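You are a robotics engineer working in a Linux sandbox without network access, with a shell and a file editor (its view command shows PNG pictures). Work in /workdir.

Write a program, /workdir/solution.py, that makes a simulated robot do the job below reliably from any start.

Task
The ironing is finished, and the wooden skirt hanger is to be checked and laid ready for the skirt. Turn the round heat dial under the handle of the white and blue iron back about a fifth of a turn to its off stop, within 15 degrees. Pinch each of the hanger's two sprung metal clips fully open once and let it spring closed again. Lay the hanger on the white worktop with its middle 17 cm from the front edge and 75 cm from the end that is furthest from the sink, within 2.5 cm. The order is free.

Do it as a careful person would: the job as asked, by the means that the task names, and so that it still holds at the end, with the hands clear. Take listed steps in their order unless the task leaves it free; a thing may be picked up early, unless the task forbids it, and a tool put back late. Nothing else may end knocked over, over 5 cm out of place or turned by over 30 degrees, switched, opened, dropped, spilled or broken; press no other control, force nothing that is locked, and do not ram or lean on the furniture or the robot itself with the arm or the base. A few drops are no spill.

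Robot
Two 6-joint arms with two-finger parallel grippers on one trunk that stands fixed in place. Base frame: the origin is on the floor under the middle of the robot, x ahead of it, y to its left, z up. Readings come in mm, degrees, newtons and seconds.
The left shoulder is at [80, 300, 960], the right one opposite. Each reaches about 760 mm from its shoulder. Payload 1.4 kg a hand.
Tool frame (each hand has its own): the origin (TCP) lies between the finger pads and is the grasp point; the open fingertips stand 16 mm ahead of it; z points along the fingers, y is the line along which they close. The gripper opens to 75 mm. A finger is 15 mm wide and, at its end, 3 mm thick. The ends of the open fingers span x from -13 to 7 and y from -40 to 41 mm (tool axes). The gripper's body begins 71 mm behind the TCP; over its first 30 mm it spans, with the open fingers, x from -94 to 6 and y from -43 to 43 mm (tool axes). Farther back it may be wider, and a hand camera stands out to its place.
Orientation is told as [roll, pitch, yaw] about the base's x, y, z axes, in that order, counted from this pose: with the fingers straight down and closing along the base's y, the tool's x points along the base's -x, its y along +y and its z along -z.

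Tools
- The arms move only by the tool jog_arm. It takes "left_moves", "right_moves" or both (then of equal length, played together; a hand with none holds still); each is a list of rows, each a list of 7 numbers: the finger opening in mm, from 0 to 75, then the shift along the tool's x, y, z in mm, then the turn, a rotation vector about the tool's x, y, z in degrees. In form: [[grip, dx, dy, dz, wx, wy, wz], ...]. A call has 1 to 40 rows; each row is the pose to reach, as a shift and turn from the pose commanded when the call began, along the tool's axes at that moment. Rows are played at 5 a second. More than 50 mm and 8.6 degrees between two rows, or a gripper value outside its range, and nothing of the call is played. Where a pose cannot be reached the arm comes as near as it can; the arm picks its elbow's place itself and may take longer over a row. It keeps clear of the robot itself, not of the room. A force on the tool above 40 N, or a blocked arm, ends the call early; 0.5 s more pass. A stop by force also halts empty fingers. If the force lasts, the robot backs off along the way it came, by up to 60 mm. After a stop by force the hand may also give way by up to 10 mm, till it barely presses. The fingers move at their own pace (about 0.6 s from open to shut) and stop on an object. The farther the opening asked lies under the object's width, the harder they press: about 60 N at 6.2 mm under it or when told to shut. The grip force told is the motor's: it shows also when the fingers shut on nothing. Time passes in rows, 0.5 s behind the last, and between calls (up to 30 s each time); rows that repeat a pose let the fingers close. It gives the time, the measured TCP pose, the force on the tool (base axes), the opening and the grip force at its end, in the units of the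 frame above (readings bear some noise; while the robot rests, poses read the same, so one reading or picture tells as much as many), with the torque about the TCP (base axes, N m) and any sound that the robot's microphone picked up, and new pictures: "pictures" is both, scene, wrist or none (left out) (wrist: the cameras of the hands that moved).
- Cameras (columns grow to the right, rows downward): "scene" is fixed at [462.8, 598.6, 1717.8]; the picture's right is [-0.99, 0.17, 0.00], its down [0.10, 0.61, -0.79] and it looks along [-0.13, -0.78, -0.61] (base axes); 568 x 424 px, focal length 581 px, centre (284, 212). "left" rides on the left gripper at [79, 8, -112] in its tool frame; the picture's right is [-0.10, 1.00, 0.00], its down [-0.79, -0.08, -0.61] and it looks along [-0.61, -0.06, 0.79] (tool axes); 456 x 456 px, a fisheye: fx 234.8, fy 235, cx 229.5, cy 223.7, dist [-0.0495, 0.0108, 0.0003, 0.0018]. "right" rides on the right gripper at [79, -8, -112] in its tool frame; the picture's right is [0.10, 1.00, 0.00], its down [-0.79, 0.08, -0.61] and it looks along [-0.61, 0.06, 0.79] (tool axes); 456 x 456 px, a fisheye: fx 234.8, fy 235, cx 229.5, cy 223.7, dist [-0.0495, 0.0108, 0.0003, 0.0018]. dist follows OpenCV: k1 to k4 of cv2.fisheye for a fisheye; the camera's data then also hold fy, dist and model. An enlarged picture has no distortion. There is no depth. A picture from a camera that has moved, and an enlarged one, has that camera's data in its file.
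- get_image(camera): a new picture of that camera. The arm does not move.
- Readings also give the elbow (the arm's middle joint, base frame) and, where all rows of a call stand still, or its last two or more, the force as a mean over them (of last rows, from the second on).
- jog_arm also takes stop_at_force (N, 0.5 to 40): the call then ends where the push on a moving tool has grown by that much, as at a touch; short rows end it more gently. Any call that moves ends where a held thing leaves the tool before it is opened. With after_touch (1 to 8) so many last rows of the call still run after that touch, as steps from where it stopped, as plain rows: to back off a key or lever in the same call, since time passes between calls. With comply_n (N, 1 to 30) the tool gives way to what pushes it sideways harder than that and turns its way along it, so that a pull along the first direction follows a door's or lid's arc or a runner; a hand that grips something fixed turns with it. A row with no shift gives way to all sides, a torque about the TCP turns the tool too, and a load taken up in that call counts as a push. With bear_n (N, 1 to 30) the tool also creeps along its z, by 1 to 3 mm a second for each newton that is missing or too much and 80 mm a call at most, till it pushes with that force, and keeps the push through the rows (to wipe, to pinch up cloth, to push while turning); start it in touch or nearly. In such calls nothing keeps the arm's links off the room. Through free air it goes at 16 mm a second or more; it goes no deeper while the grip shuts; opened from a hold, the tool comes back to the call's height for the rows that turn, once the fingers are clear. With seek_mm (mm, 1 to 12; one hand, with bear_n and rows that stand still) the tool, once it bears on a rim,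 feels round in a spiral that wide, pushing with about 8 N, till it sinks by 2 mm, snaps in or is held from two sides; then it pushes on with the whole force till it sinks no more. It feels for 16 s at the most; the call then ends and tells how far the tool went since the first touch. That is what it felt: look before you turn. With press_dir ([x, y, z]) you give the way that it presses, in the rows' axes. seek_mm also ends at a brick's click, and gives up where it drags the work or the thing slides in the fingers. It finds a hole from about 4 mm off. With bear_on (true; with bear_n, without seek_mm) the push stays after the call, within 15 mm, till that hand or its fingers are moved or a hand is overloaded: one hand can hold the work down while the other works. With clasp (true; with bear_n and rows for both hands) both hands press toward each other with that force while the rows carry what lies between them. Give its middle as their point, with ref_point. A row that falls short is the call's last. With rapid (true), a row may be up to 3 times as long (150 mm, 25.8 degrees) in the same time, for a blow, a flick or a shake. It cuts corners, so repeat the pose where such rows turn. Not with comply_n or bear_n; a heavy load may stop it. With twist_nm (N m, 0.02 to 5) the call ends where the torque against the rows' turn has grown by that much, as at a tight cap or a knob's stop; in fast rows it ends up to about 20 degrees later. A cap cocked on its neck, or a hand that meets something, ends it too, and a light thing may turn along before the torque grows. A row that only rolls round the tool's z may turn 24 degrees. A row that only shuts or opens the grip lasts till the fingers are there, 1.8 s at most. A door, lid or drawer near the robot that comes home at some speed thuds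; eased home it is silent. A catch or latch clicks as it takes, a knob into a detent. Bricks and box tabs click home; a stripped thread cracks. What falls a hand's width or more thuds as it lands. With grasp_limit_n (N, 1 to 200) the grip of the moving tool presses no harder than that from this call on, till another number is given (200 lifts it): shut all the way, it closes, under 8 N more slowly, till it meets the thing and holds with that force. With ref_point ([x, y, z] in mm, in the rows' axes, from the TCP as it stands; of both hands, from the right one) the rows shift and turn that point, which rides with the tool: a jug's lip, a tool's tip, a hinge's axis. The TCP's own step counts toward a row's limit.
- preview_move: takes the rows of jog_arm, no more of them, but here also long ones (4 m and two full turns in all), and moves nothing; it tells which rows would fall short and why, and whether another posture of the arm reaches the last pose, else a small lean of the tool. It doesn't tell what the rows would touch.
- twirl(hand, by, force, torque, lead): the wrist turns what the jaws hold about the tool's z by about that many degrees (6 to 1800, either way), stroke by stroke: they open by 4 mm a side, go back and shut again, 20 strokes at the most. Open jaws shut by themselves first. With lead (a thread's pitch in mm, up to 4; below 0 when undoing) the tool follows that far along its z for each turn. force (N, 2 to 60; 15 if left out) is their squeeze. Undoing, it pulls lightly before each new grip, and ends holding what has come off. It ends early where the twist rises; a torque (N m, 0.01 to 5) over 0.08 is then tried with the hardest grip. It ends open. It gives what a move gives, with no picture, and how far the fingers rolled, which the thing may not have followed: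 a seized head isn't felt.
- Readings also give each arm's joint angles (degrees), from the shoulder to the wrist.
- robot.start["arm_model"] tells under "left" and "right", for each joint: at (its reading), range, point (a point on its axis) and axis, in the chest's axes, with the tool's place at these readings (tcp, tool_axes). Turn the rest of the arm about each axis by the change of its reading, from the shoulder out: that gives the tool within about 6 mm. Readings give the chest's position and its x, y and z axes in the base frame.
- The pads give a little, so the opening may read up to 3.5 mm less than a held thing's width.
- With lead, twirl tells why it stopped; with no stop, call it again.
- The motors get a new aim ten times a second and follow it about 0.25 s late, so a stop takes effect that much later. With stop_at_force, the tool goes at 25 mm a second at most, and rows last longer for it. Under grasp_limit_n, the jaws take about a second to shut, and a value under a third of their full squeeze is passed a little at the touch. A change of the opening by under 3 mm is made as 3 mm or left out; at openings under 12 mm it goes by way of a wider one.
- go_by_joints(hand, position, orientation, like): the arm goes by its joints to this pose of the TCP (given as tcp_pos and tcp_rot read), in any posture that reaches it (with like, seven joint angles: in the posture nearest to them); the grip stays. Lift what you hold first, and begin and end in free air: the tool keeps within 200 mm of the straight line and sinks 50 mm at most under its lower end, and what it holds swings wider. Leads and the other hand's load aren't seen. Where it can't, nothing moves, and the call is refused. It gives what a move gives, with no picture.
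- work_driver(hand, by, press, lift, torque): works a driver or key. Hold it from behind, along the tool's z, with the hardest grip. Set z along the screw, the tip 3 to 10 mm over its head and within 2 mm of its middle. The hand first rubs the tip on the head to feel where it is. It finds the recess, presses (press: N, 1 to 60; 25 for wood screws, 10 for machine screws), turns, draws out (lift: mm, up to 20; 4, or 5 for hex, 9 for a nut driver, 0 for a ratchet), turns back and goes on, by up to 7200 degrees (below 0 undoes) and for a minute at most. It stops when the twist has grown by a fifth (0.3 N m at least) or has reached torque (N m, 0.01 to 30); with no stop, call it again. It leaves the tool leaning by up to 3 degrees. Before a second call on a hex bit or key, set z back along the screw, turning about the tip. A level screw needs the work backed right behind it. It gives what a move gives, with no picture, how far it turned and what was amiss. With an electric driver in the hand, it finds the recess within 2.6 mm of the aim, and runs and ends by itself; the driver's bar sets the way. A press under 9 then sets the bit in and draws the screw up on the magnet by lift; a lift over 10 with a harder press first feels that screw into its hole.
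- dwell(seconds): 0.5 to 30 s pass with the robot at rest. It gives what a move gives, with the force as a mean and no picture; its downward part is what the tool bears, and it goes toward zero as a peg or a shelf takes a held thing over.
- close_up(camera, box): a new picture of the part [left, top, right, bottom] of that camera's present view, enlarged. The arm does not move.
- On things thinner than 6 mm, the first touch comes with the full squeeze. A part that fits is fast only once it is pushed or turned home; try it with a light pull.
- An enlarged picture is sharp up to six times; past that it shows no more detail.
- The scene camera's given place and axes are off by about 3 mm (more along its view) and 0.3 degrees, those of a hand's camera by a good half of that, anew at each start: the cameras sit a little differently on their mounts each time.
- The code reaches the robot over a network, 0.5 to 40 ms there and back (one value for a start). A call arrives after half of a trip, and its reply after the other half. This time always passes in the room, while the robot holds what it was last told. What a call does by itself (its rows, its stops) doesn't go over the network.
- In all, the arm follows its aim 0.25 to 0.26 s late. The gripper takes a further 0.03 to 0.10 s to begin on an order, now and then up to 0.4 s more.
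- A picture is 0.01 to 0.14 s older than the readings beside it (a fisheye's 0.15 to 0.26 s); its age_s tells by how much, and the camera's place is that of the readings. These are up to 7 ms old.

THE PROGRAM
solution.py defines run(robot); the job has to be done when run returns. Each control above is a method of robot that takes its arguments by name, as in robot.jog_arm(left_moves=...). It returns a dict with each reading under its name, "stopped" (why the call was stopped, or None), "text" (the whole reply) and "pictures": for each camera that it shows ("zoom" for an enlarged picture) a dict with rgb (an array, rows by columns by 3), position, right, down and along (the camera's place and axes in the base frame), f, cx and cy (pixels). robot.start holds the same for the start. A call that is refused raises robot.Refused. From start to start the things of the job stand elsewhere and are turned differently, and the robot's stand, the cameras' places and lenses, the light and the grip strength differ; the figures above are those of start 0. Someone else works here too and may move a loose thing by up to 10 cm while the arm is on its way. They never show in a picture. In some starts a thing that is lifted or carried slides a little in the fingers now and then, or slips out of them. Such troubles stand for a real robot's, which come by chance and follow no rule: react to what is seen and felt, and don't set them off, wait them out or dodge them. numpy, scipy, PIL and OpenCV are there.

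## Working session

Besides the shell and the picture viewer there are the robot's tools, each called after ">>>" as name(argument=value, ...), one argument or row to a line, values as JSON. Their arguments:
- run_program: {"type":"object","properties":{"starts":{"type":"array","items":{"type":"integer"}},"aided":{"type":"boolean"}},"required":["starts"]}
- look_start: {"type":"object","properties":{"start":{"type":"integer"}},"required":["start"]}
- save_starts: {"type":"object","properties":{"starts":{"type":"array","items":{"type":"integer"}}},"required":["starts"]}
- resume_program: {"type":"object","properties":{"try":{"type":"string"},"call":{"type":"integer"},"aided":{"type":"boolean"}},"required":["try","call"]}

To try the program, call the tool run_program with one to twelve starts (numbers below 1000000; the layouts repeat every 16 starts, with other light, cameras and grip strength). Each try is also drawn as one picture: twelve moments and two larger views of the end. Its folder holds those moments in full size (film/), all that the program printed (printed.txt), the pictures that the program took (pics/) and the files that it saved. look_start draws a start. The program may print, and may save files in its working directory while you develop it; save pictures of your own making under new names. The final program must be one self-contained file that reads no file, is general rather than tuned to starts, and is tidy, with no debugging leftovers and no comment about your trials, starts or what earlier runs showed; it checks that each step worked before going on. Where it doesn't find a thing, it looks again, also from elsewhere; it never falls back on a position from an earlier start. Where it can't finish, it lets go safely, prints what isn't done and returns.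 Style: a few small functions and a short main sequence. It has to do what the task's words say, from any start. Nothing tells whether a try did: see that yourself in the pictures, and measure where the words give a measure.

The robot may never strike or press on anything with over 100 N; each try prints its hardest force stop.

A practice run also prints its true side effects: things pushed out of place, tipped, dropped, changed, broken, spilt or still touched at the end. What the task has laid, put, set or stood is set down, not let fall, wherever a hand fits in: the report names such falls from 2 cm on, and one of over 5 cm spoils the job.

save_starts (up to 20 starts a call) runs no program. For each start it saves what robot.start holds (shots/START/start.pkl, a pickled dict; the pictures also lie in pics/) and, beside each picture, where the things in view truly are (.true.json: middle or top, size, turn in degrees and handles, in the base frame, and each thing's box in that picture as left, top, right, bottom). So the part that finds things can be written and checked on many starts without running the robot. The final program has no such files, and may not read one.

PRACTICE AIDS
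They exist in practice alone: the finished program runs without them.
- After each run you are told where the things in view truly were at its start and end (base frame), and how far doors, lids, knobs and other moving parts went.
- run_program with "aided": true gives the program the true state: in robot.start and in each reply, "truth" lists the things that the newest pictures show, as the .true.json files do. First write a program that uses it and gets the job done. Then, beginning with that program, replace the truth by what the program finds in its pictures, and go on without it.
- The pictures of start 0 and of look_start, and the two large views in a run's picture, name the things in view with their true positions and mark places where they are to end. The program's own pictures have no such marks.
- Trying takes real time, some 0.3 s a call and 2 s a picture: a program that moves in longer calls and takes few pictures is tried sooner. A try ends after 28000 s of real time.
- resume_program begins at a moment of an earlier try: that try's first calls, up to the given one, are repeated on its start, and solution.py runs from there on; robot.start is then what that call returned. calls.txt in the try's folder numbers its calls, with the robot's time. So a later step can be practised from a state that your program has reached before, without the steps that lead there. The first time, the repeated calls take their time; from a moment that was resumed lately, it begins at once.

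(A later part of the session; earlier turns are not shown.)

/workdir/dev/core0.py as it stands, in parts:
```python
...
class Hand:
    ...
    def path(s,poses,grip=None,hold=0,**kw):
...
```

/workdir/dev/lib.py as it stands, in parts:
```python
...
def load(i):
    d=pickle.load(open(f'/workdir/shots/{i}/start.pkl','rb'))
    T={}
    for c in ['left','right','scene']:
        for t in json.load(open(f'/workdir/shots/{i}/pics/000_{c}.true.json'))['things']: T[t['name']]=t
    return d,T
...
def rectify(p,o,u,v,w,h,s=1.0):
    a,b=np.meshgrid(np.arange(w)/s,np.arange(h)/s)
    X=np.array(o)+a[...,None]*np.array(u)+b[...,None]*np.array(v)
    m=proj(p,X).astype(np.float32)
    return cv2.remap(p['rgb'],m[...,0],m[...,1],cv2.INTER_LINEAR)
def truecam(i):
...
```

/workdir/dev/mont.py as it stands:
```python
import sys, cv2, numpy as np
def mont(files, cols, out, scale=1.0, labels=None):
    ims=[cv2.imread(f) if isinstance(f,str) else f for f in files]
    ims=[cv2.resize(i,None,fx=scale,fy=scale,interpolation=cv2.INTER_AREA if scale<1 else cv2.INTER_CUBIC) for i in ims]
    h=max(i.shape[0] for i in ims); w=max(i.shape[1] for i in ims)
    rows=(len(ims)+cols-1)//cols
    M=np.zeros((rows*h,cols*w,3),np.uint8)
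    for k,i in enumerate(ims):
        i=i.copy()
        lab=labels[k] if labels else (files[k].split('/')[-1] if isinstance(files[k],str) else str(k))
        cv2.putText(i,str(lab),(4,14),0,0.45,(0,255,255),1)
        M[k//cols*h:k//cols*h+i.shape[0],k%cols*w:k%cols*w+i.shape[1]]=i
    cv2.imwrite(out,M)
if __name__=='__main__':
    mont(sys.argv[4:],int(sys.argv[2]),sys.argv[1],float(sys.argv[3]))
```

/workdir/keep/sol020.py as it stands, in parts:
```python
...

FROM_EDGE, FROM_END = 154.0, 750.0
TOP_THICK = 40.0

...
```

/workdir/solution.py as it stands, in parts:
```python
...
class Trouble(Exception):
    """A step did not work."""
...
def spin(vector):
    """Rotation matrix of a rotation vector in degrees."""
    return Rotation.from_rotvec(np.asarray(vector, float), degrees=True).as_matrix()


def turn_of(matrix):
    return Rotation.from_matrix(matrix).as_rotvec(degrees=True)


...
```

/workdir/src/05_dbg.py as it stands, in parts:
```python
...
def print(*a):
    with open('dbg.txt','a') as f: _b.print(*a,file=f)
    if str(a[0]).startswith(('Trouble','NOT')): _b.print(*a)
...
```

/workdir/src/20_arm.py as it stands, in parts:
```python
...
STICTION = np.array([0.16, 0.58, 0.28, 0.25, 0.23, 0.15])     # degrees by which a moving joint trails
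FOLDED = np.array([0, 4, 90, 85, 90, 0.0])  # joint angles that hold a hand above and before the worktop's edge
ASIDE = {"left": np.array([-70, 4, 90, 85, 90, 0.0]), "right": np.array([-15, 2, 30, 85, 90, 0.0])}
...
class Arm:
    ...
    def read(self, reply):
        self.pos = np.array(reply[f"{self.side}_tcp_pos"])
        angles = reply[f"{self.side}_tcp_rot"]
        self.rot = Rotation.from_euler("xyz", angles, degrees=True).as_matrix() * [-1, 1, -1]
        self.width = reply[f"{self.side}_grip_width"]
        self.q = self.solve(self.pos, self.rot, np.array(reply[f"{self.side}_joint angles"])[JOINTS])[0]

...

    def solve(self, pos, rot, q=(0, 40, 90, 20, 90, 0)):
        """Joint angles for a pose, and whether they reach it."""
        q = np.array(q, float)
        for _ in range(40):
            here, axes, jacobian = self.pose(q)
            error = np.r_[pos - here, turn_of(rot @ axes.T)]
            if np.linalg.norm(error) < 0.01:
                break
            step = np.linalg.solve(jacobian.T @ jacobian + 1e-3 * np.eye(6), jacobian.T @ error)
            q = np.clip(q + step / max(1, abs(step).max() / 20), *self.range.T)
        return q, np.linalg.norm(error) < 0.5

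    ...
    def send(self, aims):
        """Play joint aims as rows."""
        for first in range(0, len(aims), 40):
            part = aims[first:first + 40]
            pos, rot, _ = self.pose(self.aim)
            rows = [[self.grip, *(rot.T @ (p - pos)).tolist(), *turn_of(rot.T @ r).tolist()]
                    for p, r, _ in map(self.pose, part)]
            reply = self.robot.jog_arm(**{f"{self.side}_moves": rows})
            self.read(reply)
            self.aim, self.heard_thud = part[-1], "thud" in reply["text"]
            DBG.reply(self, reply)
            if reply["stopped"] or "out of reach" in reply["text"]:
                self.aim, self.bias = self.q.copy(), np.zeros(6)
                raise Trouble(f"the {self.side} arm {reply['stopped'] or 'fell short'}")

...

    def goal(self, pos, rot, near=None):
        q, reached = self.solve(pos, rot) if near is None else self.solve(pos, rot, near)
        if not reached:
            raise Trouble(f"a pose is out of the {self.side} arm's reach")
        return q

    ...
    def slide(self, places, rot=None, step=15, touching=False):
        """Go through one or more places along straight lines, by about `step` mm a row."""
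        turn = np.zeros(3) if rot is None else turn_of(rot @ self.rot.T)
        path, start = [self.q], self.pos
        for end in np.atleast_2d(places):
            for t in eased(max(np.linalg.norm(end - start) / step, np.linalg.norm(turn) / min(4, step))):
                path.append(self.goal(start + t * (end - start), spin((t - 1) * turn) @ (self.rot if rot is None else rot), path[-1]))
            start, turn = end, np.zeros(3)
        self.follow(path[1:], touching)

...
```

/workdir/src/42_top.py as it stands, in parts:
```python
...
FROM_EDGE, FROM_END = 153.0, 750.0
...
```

```bash
cd /workdir && cat src/42_top.py src/45_carry.py src/50_job.py; cat dev/mk.sh
```

```text
# ------------------------------------------------------------- the worktop

FROM_EDGE, FROM_END = 153.0, 750.0
TOP_THICK = 40.0
# A slight tilt of the scene camera misplaces far things more than near ones. This share of
# its error at the iron is its error in the stretch from the far end to the hanger's place.
FAR_SHARE = 0.6


def steps_across(image, pic, starts, way, offsets):
    """How sharply an image rises at each offset along `way`: the median over lines from several starts."""
    values = sample(image, project(pic, starts[:, None] + offsets[:, None] * way))
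    return np.median(gaussian_filter1d(values, 3, order=1, mode="nearest"), 0)


def find_worktop(pic):
    """The corner of the worktop's front edge and far end, and its inward and sinkward directions; or None."""
    r, g, _ = channels(pic, 0.5)
    offsets, ways = np.arange(240.0, 480), spin(np.arange(-4, 4.1, 0.25)[:, None] * Z)
    rises = np.array([steps_across(g, pic, TOP * Z + np.arange(-400, 150, 5)[:, None] * way[:, 1], way[:, 0], offsets)
                      for way in ways])
    edges, _ = find_peaks(rises.max(0), height=max(3, 0.5 * rises.max()), distance=20)
    if len(edges) == 0:
        return None
    at = edges[-1]                          # any others belong to things before the worktop
    inward, sinkward, _ = ways[rises[:, at].argmax()].T
    eye = pic["position"]
    # From in front of the worktop, the step is the lower edge of its front face.
    edge = offsets[at] + max(0, offsets[at] - eye @ inward) * TOP_THICK / (eye[2] - TOP)
    offsets = np.arange(-950.0, -400)
    starts = TOP * Z + (edge + np.arange(20, 120, 2))[:, None] * inward
    wall = -steps_across((r - g) / (r + 10), pic, starts, sinkward, offsets)
    DBG.top = rises.max(), np.sort(rises.max(0)[abs(np.arange(240) - at) > 12])[-1], wall.max() * 1000, np.sort(wall[abs(np.arange(550) - wall.argmax()) > 20])[-1] * 1000
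    if wall.max() < 0.002:
        return None
    return edge * inward + offsets[wall.argmax()] * sinkward + TOP * Z, inward, sinkward


# --------------------------------------------------- handling the hanger

# A grip: the end of the bar that the hand leans to, by how many degrees, and how far from the middle it grips.
GRIPS = [(end, lean, 38) for end in (1, -1) for lean in (20, 25, 15, 30, 10, 0)]
LONG_GRIPS = [(end, lean, 72) for end in (1, -1) for lean in (30, 38)]
HOLD_HEIGHT, HOLD_ROLL = 44.0, 50.0         # how the left hand offers the clips to the right one
APPROACH = (95, 50), (67, 25), (40, 0)      # how far back and aside from a clip the right hand looks at it


def lying(point, yaw):
    """The frame of a hanger that lies with its middle at a point and its hook to the right."""
    axes = spin((180 + yaw) * Z)
    return np.r_[point[:2], BAR_HEIGHT] - MIDDLE * axes[:, 1], axes


def grip_pose(hanger, grip, rise=0.0):
    """The tool's pose on the bar with its tip level with the bar's underside, or some way above."""
    (centre, axes), (end, lean, at) = hanger, grip
    rot = np.diag([end, -end, -1]) @ spin(-lean * Y)
    return centre + axes @ [end * at, 0, -6 - (rot @ [7, 0, 16])[2]] + rise * Z, axes @ rot


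def choose_grip(arm, hangers, grips=GRIPS):
    """A grip with which the arm can hold the hanger in all these frames, or None."""
    def merit(grip):
        return min(8, *(arm.slack(*grip_pose(hanger, grip, rise)) for hanger in hangers for rise in (0, 70)))
    grip = max(grips, key=merit)
    return grip if merit(grip) > 2 else None


def touch_down(arm, hanger, grip):
    """Lower the hand to its place on the lying bar, till the worktop lightly stops it."""
    for rise in range(-10, -45, -7):
        pos, rot = grip_pose(hanger, grip, rise)
        arm.slide(pos, rot, step=4, touching=True)
        DBG.at(arm, grip_pose(hanger, grip)[0], 'down')
        if arm.pos[2] - pos[2] > 8:
            break


def take(robot, arm, hanger, grip):
    """Grip and lift the hanger, looking again on the way down; gives how far from `hanger` the hand found it."""
    arm.fingers(50)
    arm.travel(arm.goal(*grip_pose(hanger, grip, 70)))
    found = hanger
    for rise, within in ((35, 55), (15, 12)):
        found = refind_hanger(picture(robot, arm.side), found, grip[0], within)
        DBG.bar(arm, found, hanger)
        arm.slide(*grip_pose(found, grip, rise))
    touch_down(arm, found, grip)
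    arm.fingers(0)
    if not arm.holds_bar():
        raise Trouble("the fingers did not get the bar")
    arm.slide(*grip_pose(found, grip, 30), step=6, touching=True)
    DBG.at(arm, grip_pose(found, grip, 30)[0], 'lift')
    return np.clip(found[0] - hanger[0], -25, 25)


def lay(arm, hanger, grip):
    """Carry the hanger low over the worktop, set it down in a frame and let go."""
    arm.slide(*grip_pose(hanger, grip, 30))
    if not arm.holds_bar():
        raise Trouble("the hanger has slipped out of the fingers")
    arm.slide(*grip_pose(hanger, grip, 14), step=6)
    touch_down(arm, hanger, grip)
    arm.fingers(45)
    arm.slide(*grip_pose(hanger, grip, 70), step=10, touching=True)


def pinch_pose(hanger, clip, back=0.0, aside=0.0):
    """The tool's pose with one finger over a clip's lever and the other under the bar, or some way off.

    It slants toward the robot, and tilts so that the pad bears on the lever's very end."""
    centre, axes = hanger
    rot = axes @ spin(-10 * X) @ spin(-15 * Z) @ np.column_stack([X, Z, -Y])
    return centre + axes @ [clip * CLIP_AT + 5, 0, 4] - rot @ [aside, 0, back], rot


def pinch(robot, arm, hanger, clip):
    """Pinch a clip of the held hanger open and let it spring shut.

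    Fully open, it thuds against its stop and keeps the fingers farther apart than the bare bar."""
    deeper = 0
    for _ in range(3):
        sights = []
        for back, aside in APPROACH:
            arm.slide(*pinch_pose(hanger, clip, back, aside))
            hanger = refind_held(picture(robot, arm.side), hanger, clip, sights)
        arm.slide(*pinch_pose(hanger, clip, 36), step=6)
        arm.slide(*pinch_pose(hanger, clip, -deeper), step=6, touching=True)
        DBG.pinch(arm, hanger, clip, deeper, 0)
        width = arm.fingers(0)
        opened = arm.heard_thud and 14 < width < 22
        DBG.pinch(arm, hanger, clip, deeper, 1)
        arm.fingers(46)
        arm.slide(*pinch_pose(hanger, clip, 90), touching=True)
        if opened:
            return
        deeper += 12 if width <= 14 else -8
    raise Trouble("a clip was not pinched fully open")


# ----------------------------------------------------------------- the job

class Job:
    """The three steps. Each may be begun anew after trouble, and goes on from what it then sees."""

    def __init__(self, robot):
        self.robot, self.left, self.right = robot, Arm(robot, "left"), Arm(robot, "right")
        self.worktop, self.far_error, self.clips = None, 0.0, [-1, 1]

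    def views(self, from_hands):
        """Pictures of the worktop: from the scene camera with the arms ever farther aside, then from each hand."""
        for arm in (self.left, self.right):
            arm.travel(ASIDE[arm.side])
            yield "scene", picture(self.robot, "scene")
        for arm in (self.left, self.right) if from_hands else ():
            arm.travel(OVERLOOK[arm.side])
            pic = picture(self.robot, arm.side)
            arm.travel(ASIDE[arm.side])
            yield arm.side, pic

    def look_for(self, name, finder, *known, from_hands=True):
        """What a finder finds first, and the camera that showed it."""
        for camera, pic in self.views(from_hands):
            found = finder(pic, *known)
            if found is not None:
                return found, camera
        raise Trouble(f"the {name} was not found")

    def on_worktop(self, from_edge, from_end):
        """The point of the worktop at these distances from its front edge and its far end."""
        if self.worktop is None:
            self.right.travel(ASIDE["right"])
            self.worktop, _ = self.look_for("worktop", find_worktop, from_hands=False)
            DBG.worktop(self.worktop)
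        corner, inward, sinkward = self.worktop
        return corner + from_edge * inward + (from_end - self.far_error) * sinkward

    def goal(self):
        """The hanger's frame in its place, with the bar in line with the left arm."""
        point = self.on_worktop(FROM_EDGE, FROM_END)
        x, y, _ = point - self.left.points[0]
        return lying(point, np.degrees(np.arctan2(y, x)))

    def between_arms(self, yaw):
        """The hanger's frame where both arms reach it."""
        return lying([self.on_worktop(90, FROM_END)[0], -40], yaw)

    def see_hanger(self):
        return self.look_for("hanger", find_hanger, self.goal())

    def bring_near(self, hanger):
        """Lay the hanger between the arms, with whichever of them reaches it."""
        near = self.between_arms(-10)
        for grips in (GRIPS, LONG_GRIPS):
            for arm in (self.right, self.left):
                grip = choose_grip(arm, [hanger, near], grips)
                if grip is not None:
                    DBG.say('near', arm.side, hanger[0], hanger[1][:, 0], grip)
                    take(self.robot, arm, hanger, grip)
                    lay(arm, near, grip)
                    return arm.travel(FOLDED)
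        raise Trouble("the hanger is out of reach")

    def fetch(self, hanger, camera, frames):
        """Get the hanger into the left hand, which is to bring it to these frames and to its goal.

        Gives the grip, and the goal shifted by how far the arm's readings are off the scene camera's view."""
        centre, axes = goal = self.goal()
        for _ in range(3):
            grip = choose_grip(self.left, [hanger, goal, *frames])
            DBG.say('fetch', hanger[0], hanger[1][:, 0], grip, camera)
            if grip is not None:
                shift = take(self.robot, self.left, hanger, grip)
                return grip, (centre + shift * (camera == "scene"), axes)
            self.bring_near(hanger)
            hanger, camera = self.see_hanger()
        raise Trouble("the left hand does not reach the hanger")

    def turn_dial(self):
        (guess, iron), camera = self.look_for("iron", find_iron)
        dial, iron = face_dial(self.robot, self.right, guess, iron)
        if camera == "scene" and np.linalg.norm(guess - dial) < 45:
            self.far_error = FAR_SHARE * (guess - dial)[1]
        DBG.say('far', guess - dial)
        dial_to_off(self.robot, self.right, dial, iron)

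    def pinch_clips(self):
        """The left hand holds the hanger with its hook side raised, the right one pinches."""
        if not self.clips:
            return
        level = self.between_arms(-30)
        held = level[0] + HOLD_HEIGHT * Z, level[1] @ spin(HOLD_ROLL * X)
        grip, goal = self.fetch(*self.see_hanger(), [level, held])
        self.left.slide(*grip_pose(level, grip, 30))
        self.left.slide(*grip_pose(held, grip))
        try:
            self.right.fingers(46)
            self.right.travel(self.right.goal(*pinch_pose(held, self.clips[0], *APPROACH[0])))
            while self.clips:
                pinch(self.robot, self.right, held, self.clips[0])
                self.clips.pop(0)
        finally:
            withdraw(self.right)
            if self.left.holds_bar():
                self.left.slide(*grip_pose(level, grip, 30))
                lay(self.left, goal, grip)

    def place_hanger(self):
        """Measure where the hanger lies, and lay it anew till that is its place. A hand's camera measures coarsely."""
        for limit in (6, 6, 10):
            hanger, camera = self.see_hanger()
            miss = np.linalg.norm(middle(hanger) - middle(self.goal()))
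            DBG.say('miss %.1f' % miss, camera, middle(hanger) - middle(self.goal()), DBG.scores[-6:])
            if miss < (limit if camera == "scene" else 30):
                return
            grip, goal = self.fetch(hanger, camera, [])
            lay(self.left, goal, grip)
        raise Trouble("the hanger was not seen in its place")


def withdraw(arm):
    """Set down and let go of what the hand holds, draw it back along its fingers and fold the arm."""
    with suppress(Trouble):
        if arm.holds_bar():
            arm.slide(np.r_[arm.pos[:2], TOP + 10], step=4, touching=True)
    with suppress(Trouble):
        if arm.width > arm.grip + 3:
            arm.fingers(max(46, min(75, arm.width + 15)))
        if arm.pos[2] < TOP + 190 and abs(arm.q - FOLDED)[1:].max() > 5:
            arm.slide(arm.pos - 50 * arm.rot[:, 2], touching=True)
    with suppress(Trouble):
        arm.travel(FOLDED)


def run(robot):
    job = Job(robot)
    steps = {"turn the iron's dial off": job.turn_dial,
             "pinch both clips": job.pinch_clips,
             "lay the hanger in its place": job.place_hanger}
    for name, step in steps.items():
        for _ in range(7):
            try:
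                step()
                break
            except (Trouble, ValueError, robot.Refused) as trouble:
                print(f"Trouble in the step '{name}': {trouble}")
                withdraw(job.right)
                withdraw(job.left)
        else:
            print(f"NOT DONE: {name}")
#!/bin/bash
# usage: dev/mk.sh < run_part   (assembles solution.py from src parts + stdin)
cd /workdir; cat $(ls src/[0-8]*.py) - > solution.py; python3 -m py_compile solution.py
```

```bash
cd /workdir; ls shots | head -80 | tr '\n' ' '; cat start0/pics/000_scene.true.json 2>/dev/null | head -60; ls shots/0 shots/0/pics; cat dev/use.py
```

```text
0 1 10 11 12 13 14 15 2 200 201 202 203 204 205 206 207 208 209 210 211 212 213 214 215 216 217 218 219 220 221 222 223 224 225 226 227 228 229 230 231 232 233 234 235 236 237 238 239 3 4 5 6 7 8 9 shots/0:
pics
start.pkl

shots/0/pics:
000_left.json
000_left.png
000_left.true.json
000_right.json
000_right.png
000_right.true.json
000_scene.json
000_scene.png
000_scene.true.json
import glob,sys,pickle
sys.path.insert(0,'/workdir/dev')
for f in sorted(glob.glob('/workdir/src/[0-8]*.py')): exec(compile(open(f).read(),f,'exec'))
from mont import mont
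import lib
def draw(im,pic,P,c=(0,255,255),s=1,closed=False):
    cv2.polylines(im,[np.int32(((project(pic,P)+.5)*s-.5)*16)],closed,c,1,cv2.LINE_AA,4)
def dots(im,px,c=(0,0,255),s=1,r=1):
    for p in np.reshape(px,(-1,2)): cv2.circle(im,tuple(np.int32(((p+.5)*s-.5)*16).tolist()),r*16,c,-1,cv2.LINE_AA,4)
def bgr(pic,s=1): return cv2.resize(np.ascontiguousarray(pic['rgb'][:,:,::-1]),None,fx=s,fy=s,interpolation=cv2.INTER_CUBIC)
import builtins; print=builtins.print
```

View /workdir/start0/pics/000_scene.png

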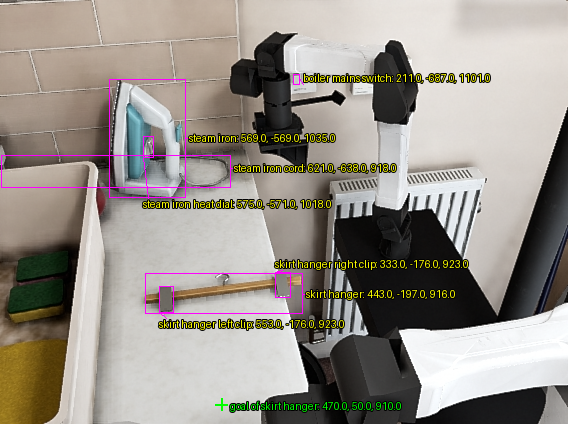

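```bash
cd /workdir && python3 -c "
import json
for t in json.load(open('shots/0/pics/000_scene.true.json')) if isinstance(json.load(open('shots/0/pics/000_scene.true.json')),list) else json.load(open('shots/0/pics/000_scene.true.json')).items(): print(t)
" | cut -c1-400; sed -n 1,60p dev/lib.py
```

```text
('time_s', 0.0)
('things', [{'name': 'steam iron heat dial', 'centre': [575.0, -571.0, 1018.0], 'handles': [[572.0, -570.0, 1018.0]], 'moves': 'turns', 'axis': [0.93, -0.34, 0.16], 'pivot': [579.0, -572.0, 1019.0], 'now': 70.0, 'shut_open': [0.0, 270.0], 'box': [143, 136, 153, 157]}, {'name': 'skirt hanger left clip', 'centre': [553.0, -176.0, 923.0], 'handles': [[553.0, -195.0, 932.0]], 'moves': 'turns', 'axis':
import json,pickle,cv2,numpy as np
def load(i):
    d=pickle.load(open(f'/workdir/shots/{i}/start.pkl','rb'))
    T={}
    for c in ['left','right','scene']:
        for t in json.load(open(f'/workdir/shots/{i}/pics/000_{c}.true.json'))['things']: T[t['name']]=t
    return d,T
def pic(path):
    p=json.load(open(path.replace('.png','.json')))
    p={k:(np.array(v) if isinstance(v,list) else v) for k,v in p.items()}
    p['rgb']=cv2.imread(path)[:,:,::-1].copy()
    return p
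def proj(p,X):
    X=np.asarray(X,float); d=X-p['position']
    x,y,z=d@p['right'],d@p['down'],d@p['along']
    if p.get('model')=='fisheye':
        r=np.hypot(x,y)+1e-9; t=np.arctan2(r,z); k=p['dist']
        td=t*(1+k[0]*t**2+k[1]*t**4+k[2]*t**6+k[3]*t**8)
        return np.stack([p['cx']+p['f']*td*x/r,p['cy']+p['fy']*td*y/r],-1)
    return np.stack([p['cx']+p['f']*x/z,p['cy']+p['f']*y/z],-1)
def rectify(p,o,u,v,w,h,s=1.0):
    a,b=np.meshgrid(np.arange(w)/s,np.arange(h)/s)
    X=np.array(o)+a[...,None]*np.array(u)+b[...,None]*np.array(v)
    m=proj(p,X).astype(np.float32)
    return cv2.remap(p['rgb'],m[...,0],m[...,1],cv2.INTER_LINEAR)
def truecam(i):
    d,T=load(i); p=dict(d['pictures']['scene'])
    r=[]
    for t in json.load(open(f'/workdir/shots/{i}/pics/000_scene.true.json'))['things']:
        if 'box' in t and t['name'] in ('steam iron heat dial','skirt hanger left clip','skirt hanger right clip'):
            b=np.array(t['box']); r.append((b[:2]+b[2:])/2-proj(p,t['centre']))
    r=np.mean(r,0); p['cx']+=r[0]; p['cy']+=r[1]
    return p,T
```

```bash
cd /workdir && python3 - <<'E'
import json,sys
sys.path.insert(0,'dev')
import lib,cv2,numpy as np
from mont import mont
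d,T=lib.load(0)
for k,t in T.items(): print(k,{a:b for a,b in t.items() if a in('centre','top','size','yaw','middle')})
ims=[]
for i in (0,1,2,5):
    p,T=lib.truecam(i); top=np.array(T['white worktop'].get('top') or T['white worktop']['centre'])
    print(i,top,p['position'])
    im=lib.rectify(p,top+[-250,-620,0],[1,0,0],[0,1,0],450,900,1.0)[:,:,::-1].copy()
    for x,c in ((-180,(0,0,255)),(-151,(0,255,0))):
        for y in range(0,900,30): cv2.line(im,(250+x,y),(250+x,y+6),c,1)
    cv2.drawMarker(im,(240,820),(0,255,0)); cv2.line(im,(0,70),(60,70),(0,0,255))
    ims.append(im)
cv2.imwrite('/tmp/edge.png',np.hstack(ims))
E
```

```text
steam iron heat dial {'centre': [575.0, -571.0, 1018.0]}
skirt hanger left clip {'centre': [553.0, -176.0, 923.0]}
skirt hanger right clip {'centre': [333.0, -176.0, 923.0]}
skirt hanger {'centre': [443.0, -197.0, 916.0], 'size': [300.0, 81.0, 12.0], 'yaw': -180.0}
white worktop {'top': [480.0, -150.0, 910.0], 'size': [220.0, 600.0], 'yaw': -180.0}
boiler mains switch {'centre': [211.0, -687.0, 1101.0]}
washer programme dial {'centre': [299.0, 170.0, 754.0]}
washer start button {'centre': [305.0, 373.0, 730.0]}
washer extra rinse button {'centre': [305.0, 417.0, 730.0]}
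washer spin speed button {'centre': [305.0, 461.0, 730.0]}
steam iron {'centre': [569.0, -569.0, 1035.0], 'size': [272.0, 119.0, 148.0], 'yaw': 160.0}
detergent drawer {'centre': [367.0, 610.0, 736.0]}
steam iron cord {'centre': [621.0, -638.0, 918.0]}
handkerchief {'centre': [718.0, 422.0, 918.0]}
0 [ 480. -150.  910.] [ 462.8  598.6 1717.8]
1 [530. -50. 910.] [ 376.7  656.6 2108.7]
2 [480.   0. 910.] [ -22.3  628.  1724.8]
5 [ 530. -100.  910.] [ 393.8  613.2 1688.2]
```

View /tmp/edge.png

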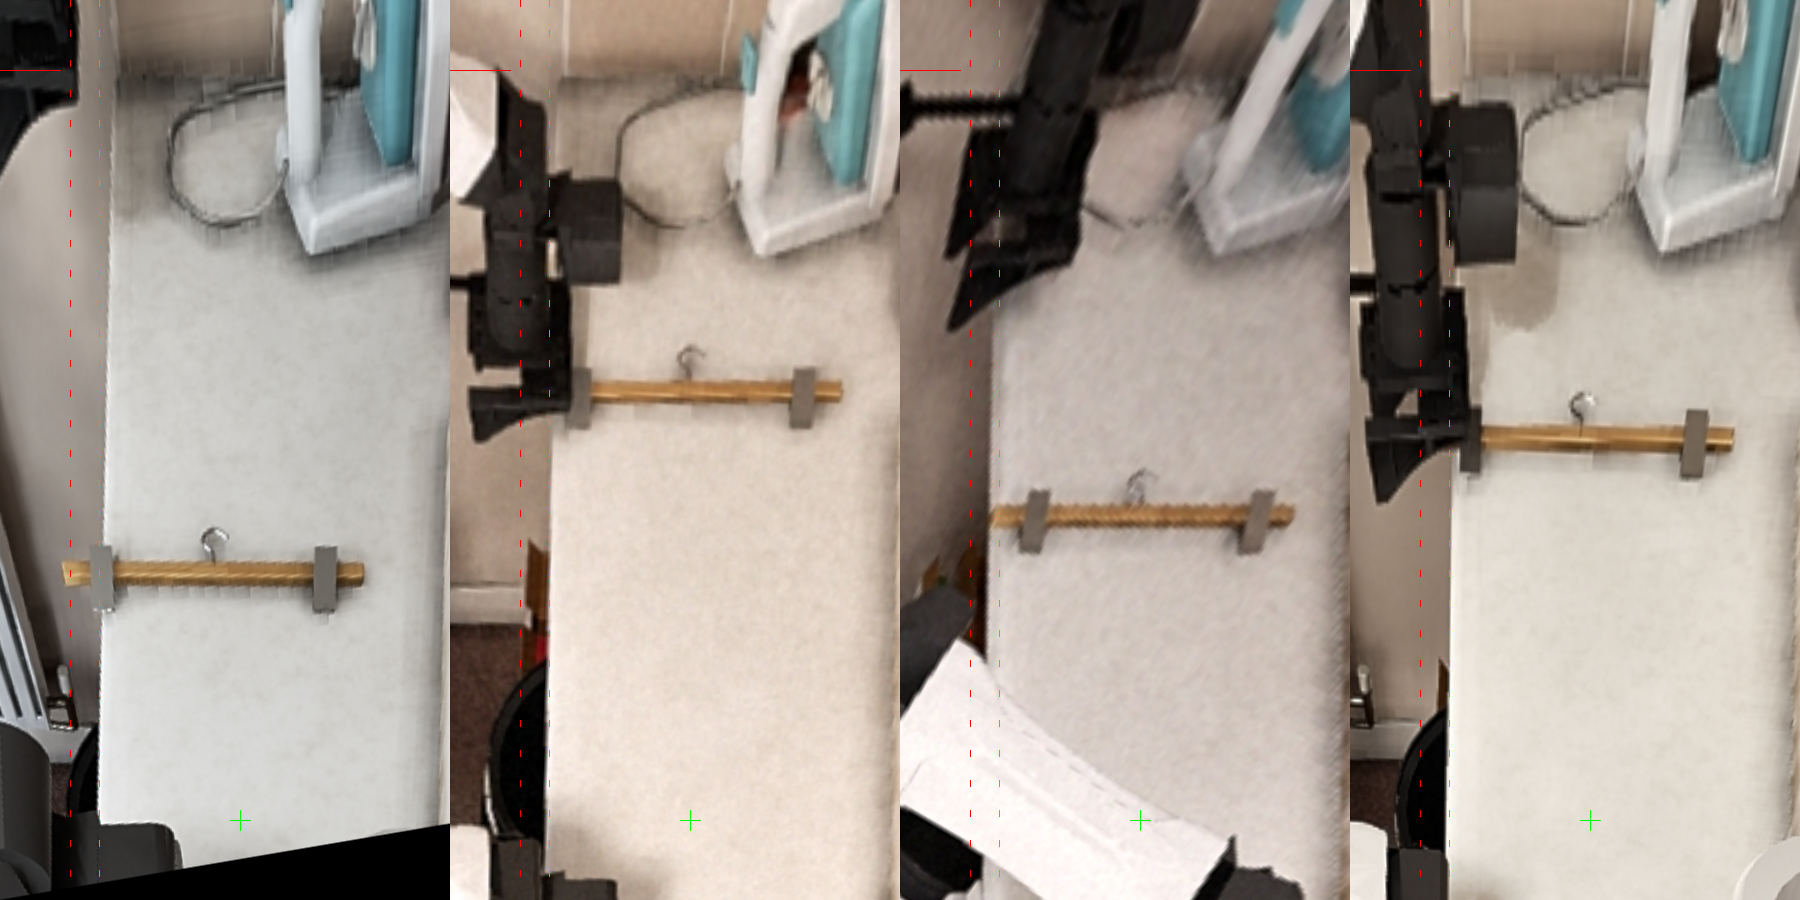

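```bash
cd /workdir && cp -r src keep/src027 && python3 - <<'E'
import re
def sub(f,a,b):
    s=open(f).read(); assert s.count(a)==1,(f,a,s.count(a)); open(f,'w').write(s.replace(a,b))
sub('src/42_top.py','FROM_EDGE, FROM_END = 153.0, 750.0\n',
 "# The hanger's place, in mm. The worktop's nominal front edge lies some 30 mm before the visible\n"
 "# one that FROM_EDGE counts from; so the 170 mm that are asked hold, within tolerance, from either.\n"
 'FROM_EDGE, FROM_END = 154.0, 750.0\n')
sub('src/20_arm.py','''        turn = np.zeros(3) if rot is None else turn_of(rot @ self.rot.T)
        path, start = [self.q], self.pos
''','''        rot = self.rot if rot is None else rot
        path, start, turn = [self.q], self.pos, turn_of(rot @ self.rot.T)
''')
sub('src/20_arm.py','spin((t - 1) * turn) @ (self.rot if rot is None else rot), path[-1]))','spin((t - 1) * turn) @ rot, path[-1]))')
sub('src/20_arm.py','''            reply = self.robot.jog_arm(**{f"{self.side}_moves": rows})
''','''            try:
                reply = self.robot.jog_arm(**{f"{self.side}_moves": rows})
            except self.robot.Refused as refusal:
                raise Trouble(f"a move of the {self.side} arm was refused: {refusal}") from refusal
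''')
sub('src/20_arm.py','''    def goal(self, pos, rot, near=None):
        q, reached = self.solve(pos, rot) if near is None else self.solve(pos, rot, near)
''','''    def goal(self, pos, rot, near=REACHING):
        """Joint angles for a pose that has to be reached."""
        q, reached = self.solve(pos, rot, near)
''')
sub('src/20_arm.py','def solve(self, pos, rot, q=(0, 40, 90, 20, 90, 0)):','def solve(self, pos, rot, q=REACHING):')
sub('src/20_arm.py','FOLDED = np.array([0, 4, 90, 85, 90, 0.0])  # joint','REACHING = np.array([0, 40, 90, 20, 90, 0.0])                 # the posture from which others are sought\nFOLDED = np.array([0, 4, 90, 85, 90, 0.0])  # joint')
E
cat > dev/final.py <<'E'
"""Assemble the tidy solution.py from src parts, without debug lines."""
import glob,re
head='''"""Turn the iron's heat dial off, pinch both clips of the skirt hanger, and lay the hanger in its place.

The scene camera finds the iron, the hanger and the worktop's edges; the hand cameras guide the last
stretch of each move. Lengths are in mm and angles in degrees. A frame is a pair: origin and axes.
"""
'''
parts=[open(f).read() for f in sorted(glob.glob('/workdir/src/[1-8]*.py'))]
s=head+'\n\n\n'.join('\n'.join(l for l in p.strip('\n').split('\n') if 'DBG' not in l) for p in parts)+'\n'
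s=re.sub(r'\n{4,}','\n\n\n',s)
open('/workdir/solution.py','w').write(s)
compile(s,'solution.py','exec')
print(len(s.split('\n')),'lines; longest',max(map(len,s.split('\n'))))
E
python3 dev/final.py; python3 -m pyflakes solution.py 2>&1 | head; awk 'length>120{print NR": "length}' solution.py
```

```text
802 lines; longest 119
python3.13: No module named pyflakes
```

```bash
cd /workdir && cat > dev/lint.py <<'E'
import ast,re,builtins
s=open('/workdir/solution.py').read(); t=ast.parse(s)
loads={n.id for n in ast.walk(t) if isinstance(n,ast.Name) and isinstance(n.ctx,ast.Load)}|{n.attr for n in ast.walk(t) if isinstance(n,ast.Attribute) and isinstance(n.ctx,ast.Load)}
defs=set()
for n in ast.walk(t):
    if isinstance(n,(ast.FunctionDef,ast.ClassDef)): defs.add(n.name)
    elif isinstance(n,ast.Name) and isinstance(n.ctx,ast.Store): defs.add(n.id)
    elif isinstance(n,ast.alias): defs.add(n.asname or n.name)
    elif isinstance(n,ast.arg): defs.add(n.arg)
    elif isinstance(n,ast.ExceptHandler) and n.name: defs.add(n.name)
print('unused',sorted(defs-loads))
print('undefined',sorted({n.id for n in ast.walk(t) if isinstance(n,ast.Name)}-defs-set(dir(builtins))))
for f in ast.walk(t):
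    if isinstance(f,ast.FunctionDef):
        st={n.id for n in ast.walk(f) if isinstance(n,ast.Name) and isinstance(n.ctx,ast.Store)}|{a.arg for a in f.args.args}
        ld={n.id for n in ast.walk(f) if isinstance(n,ast.Name) and isinstance(n.ctx,ast.Load)}
        if st-ld-{'_'}: print(f.name,st-ld-{'_'})
E
python3 dev/lint.py
```

```text
unused ['_', '__init__', 'run']
undefined []
```

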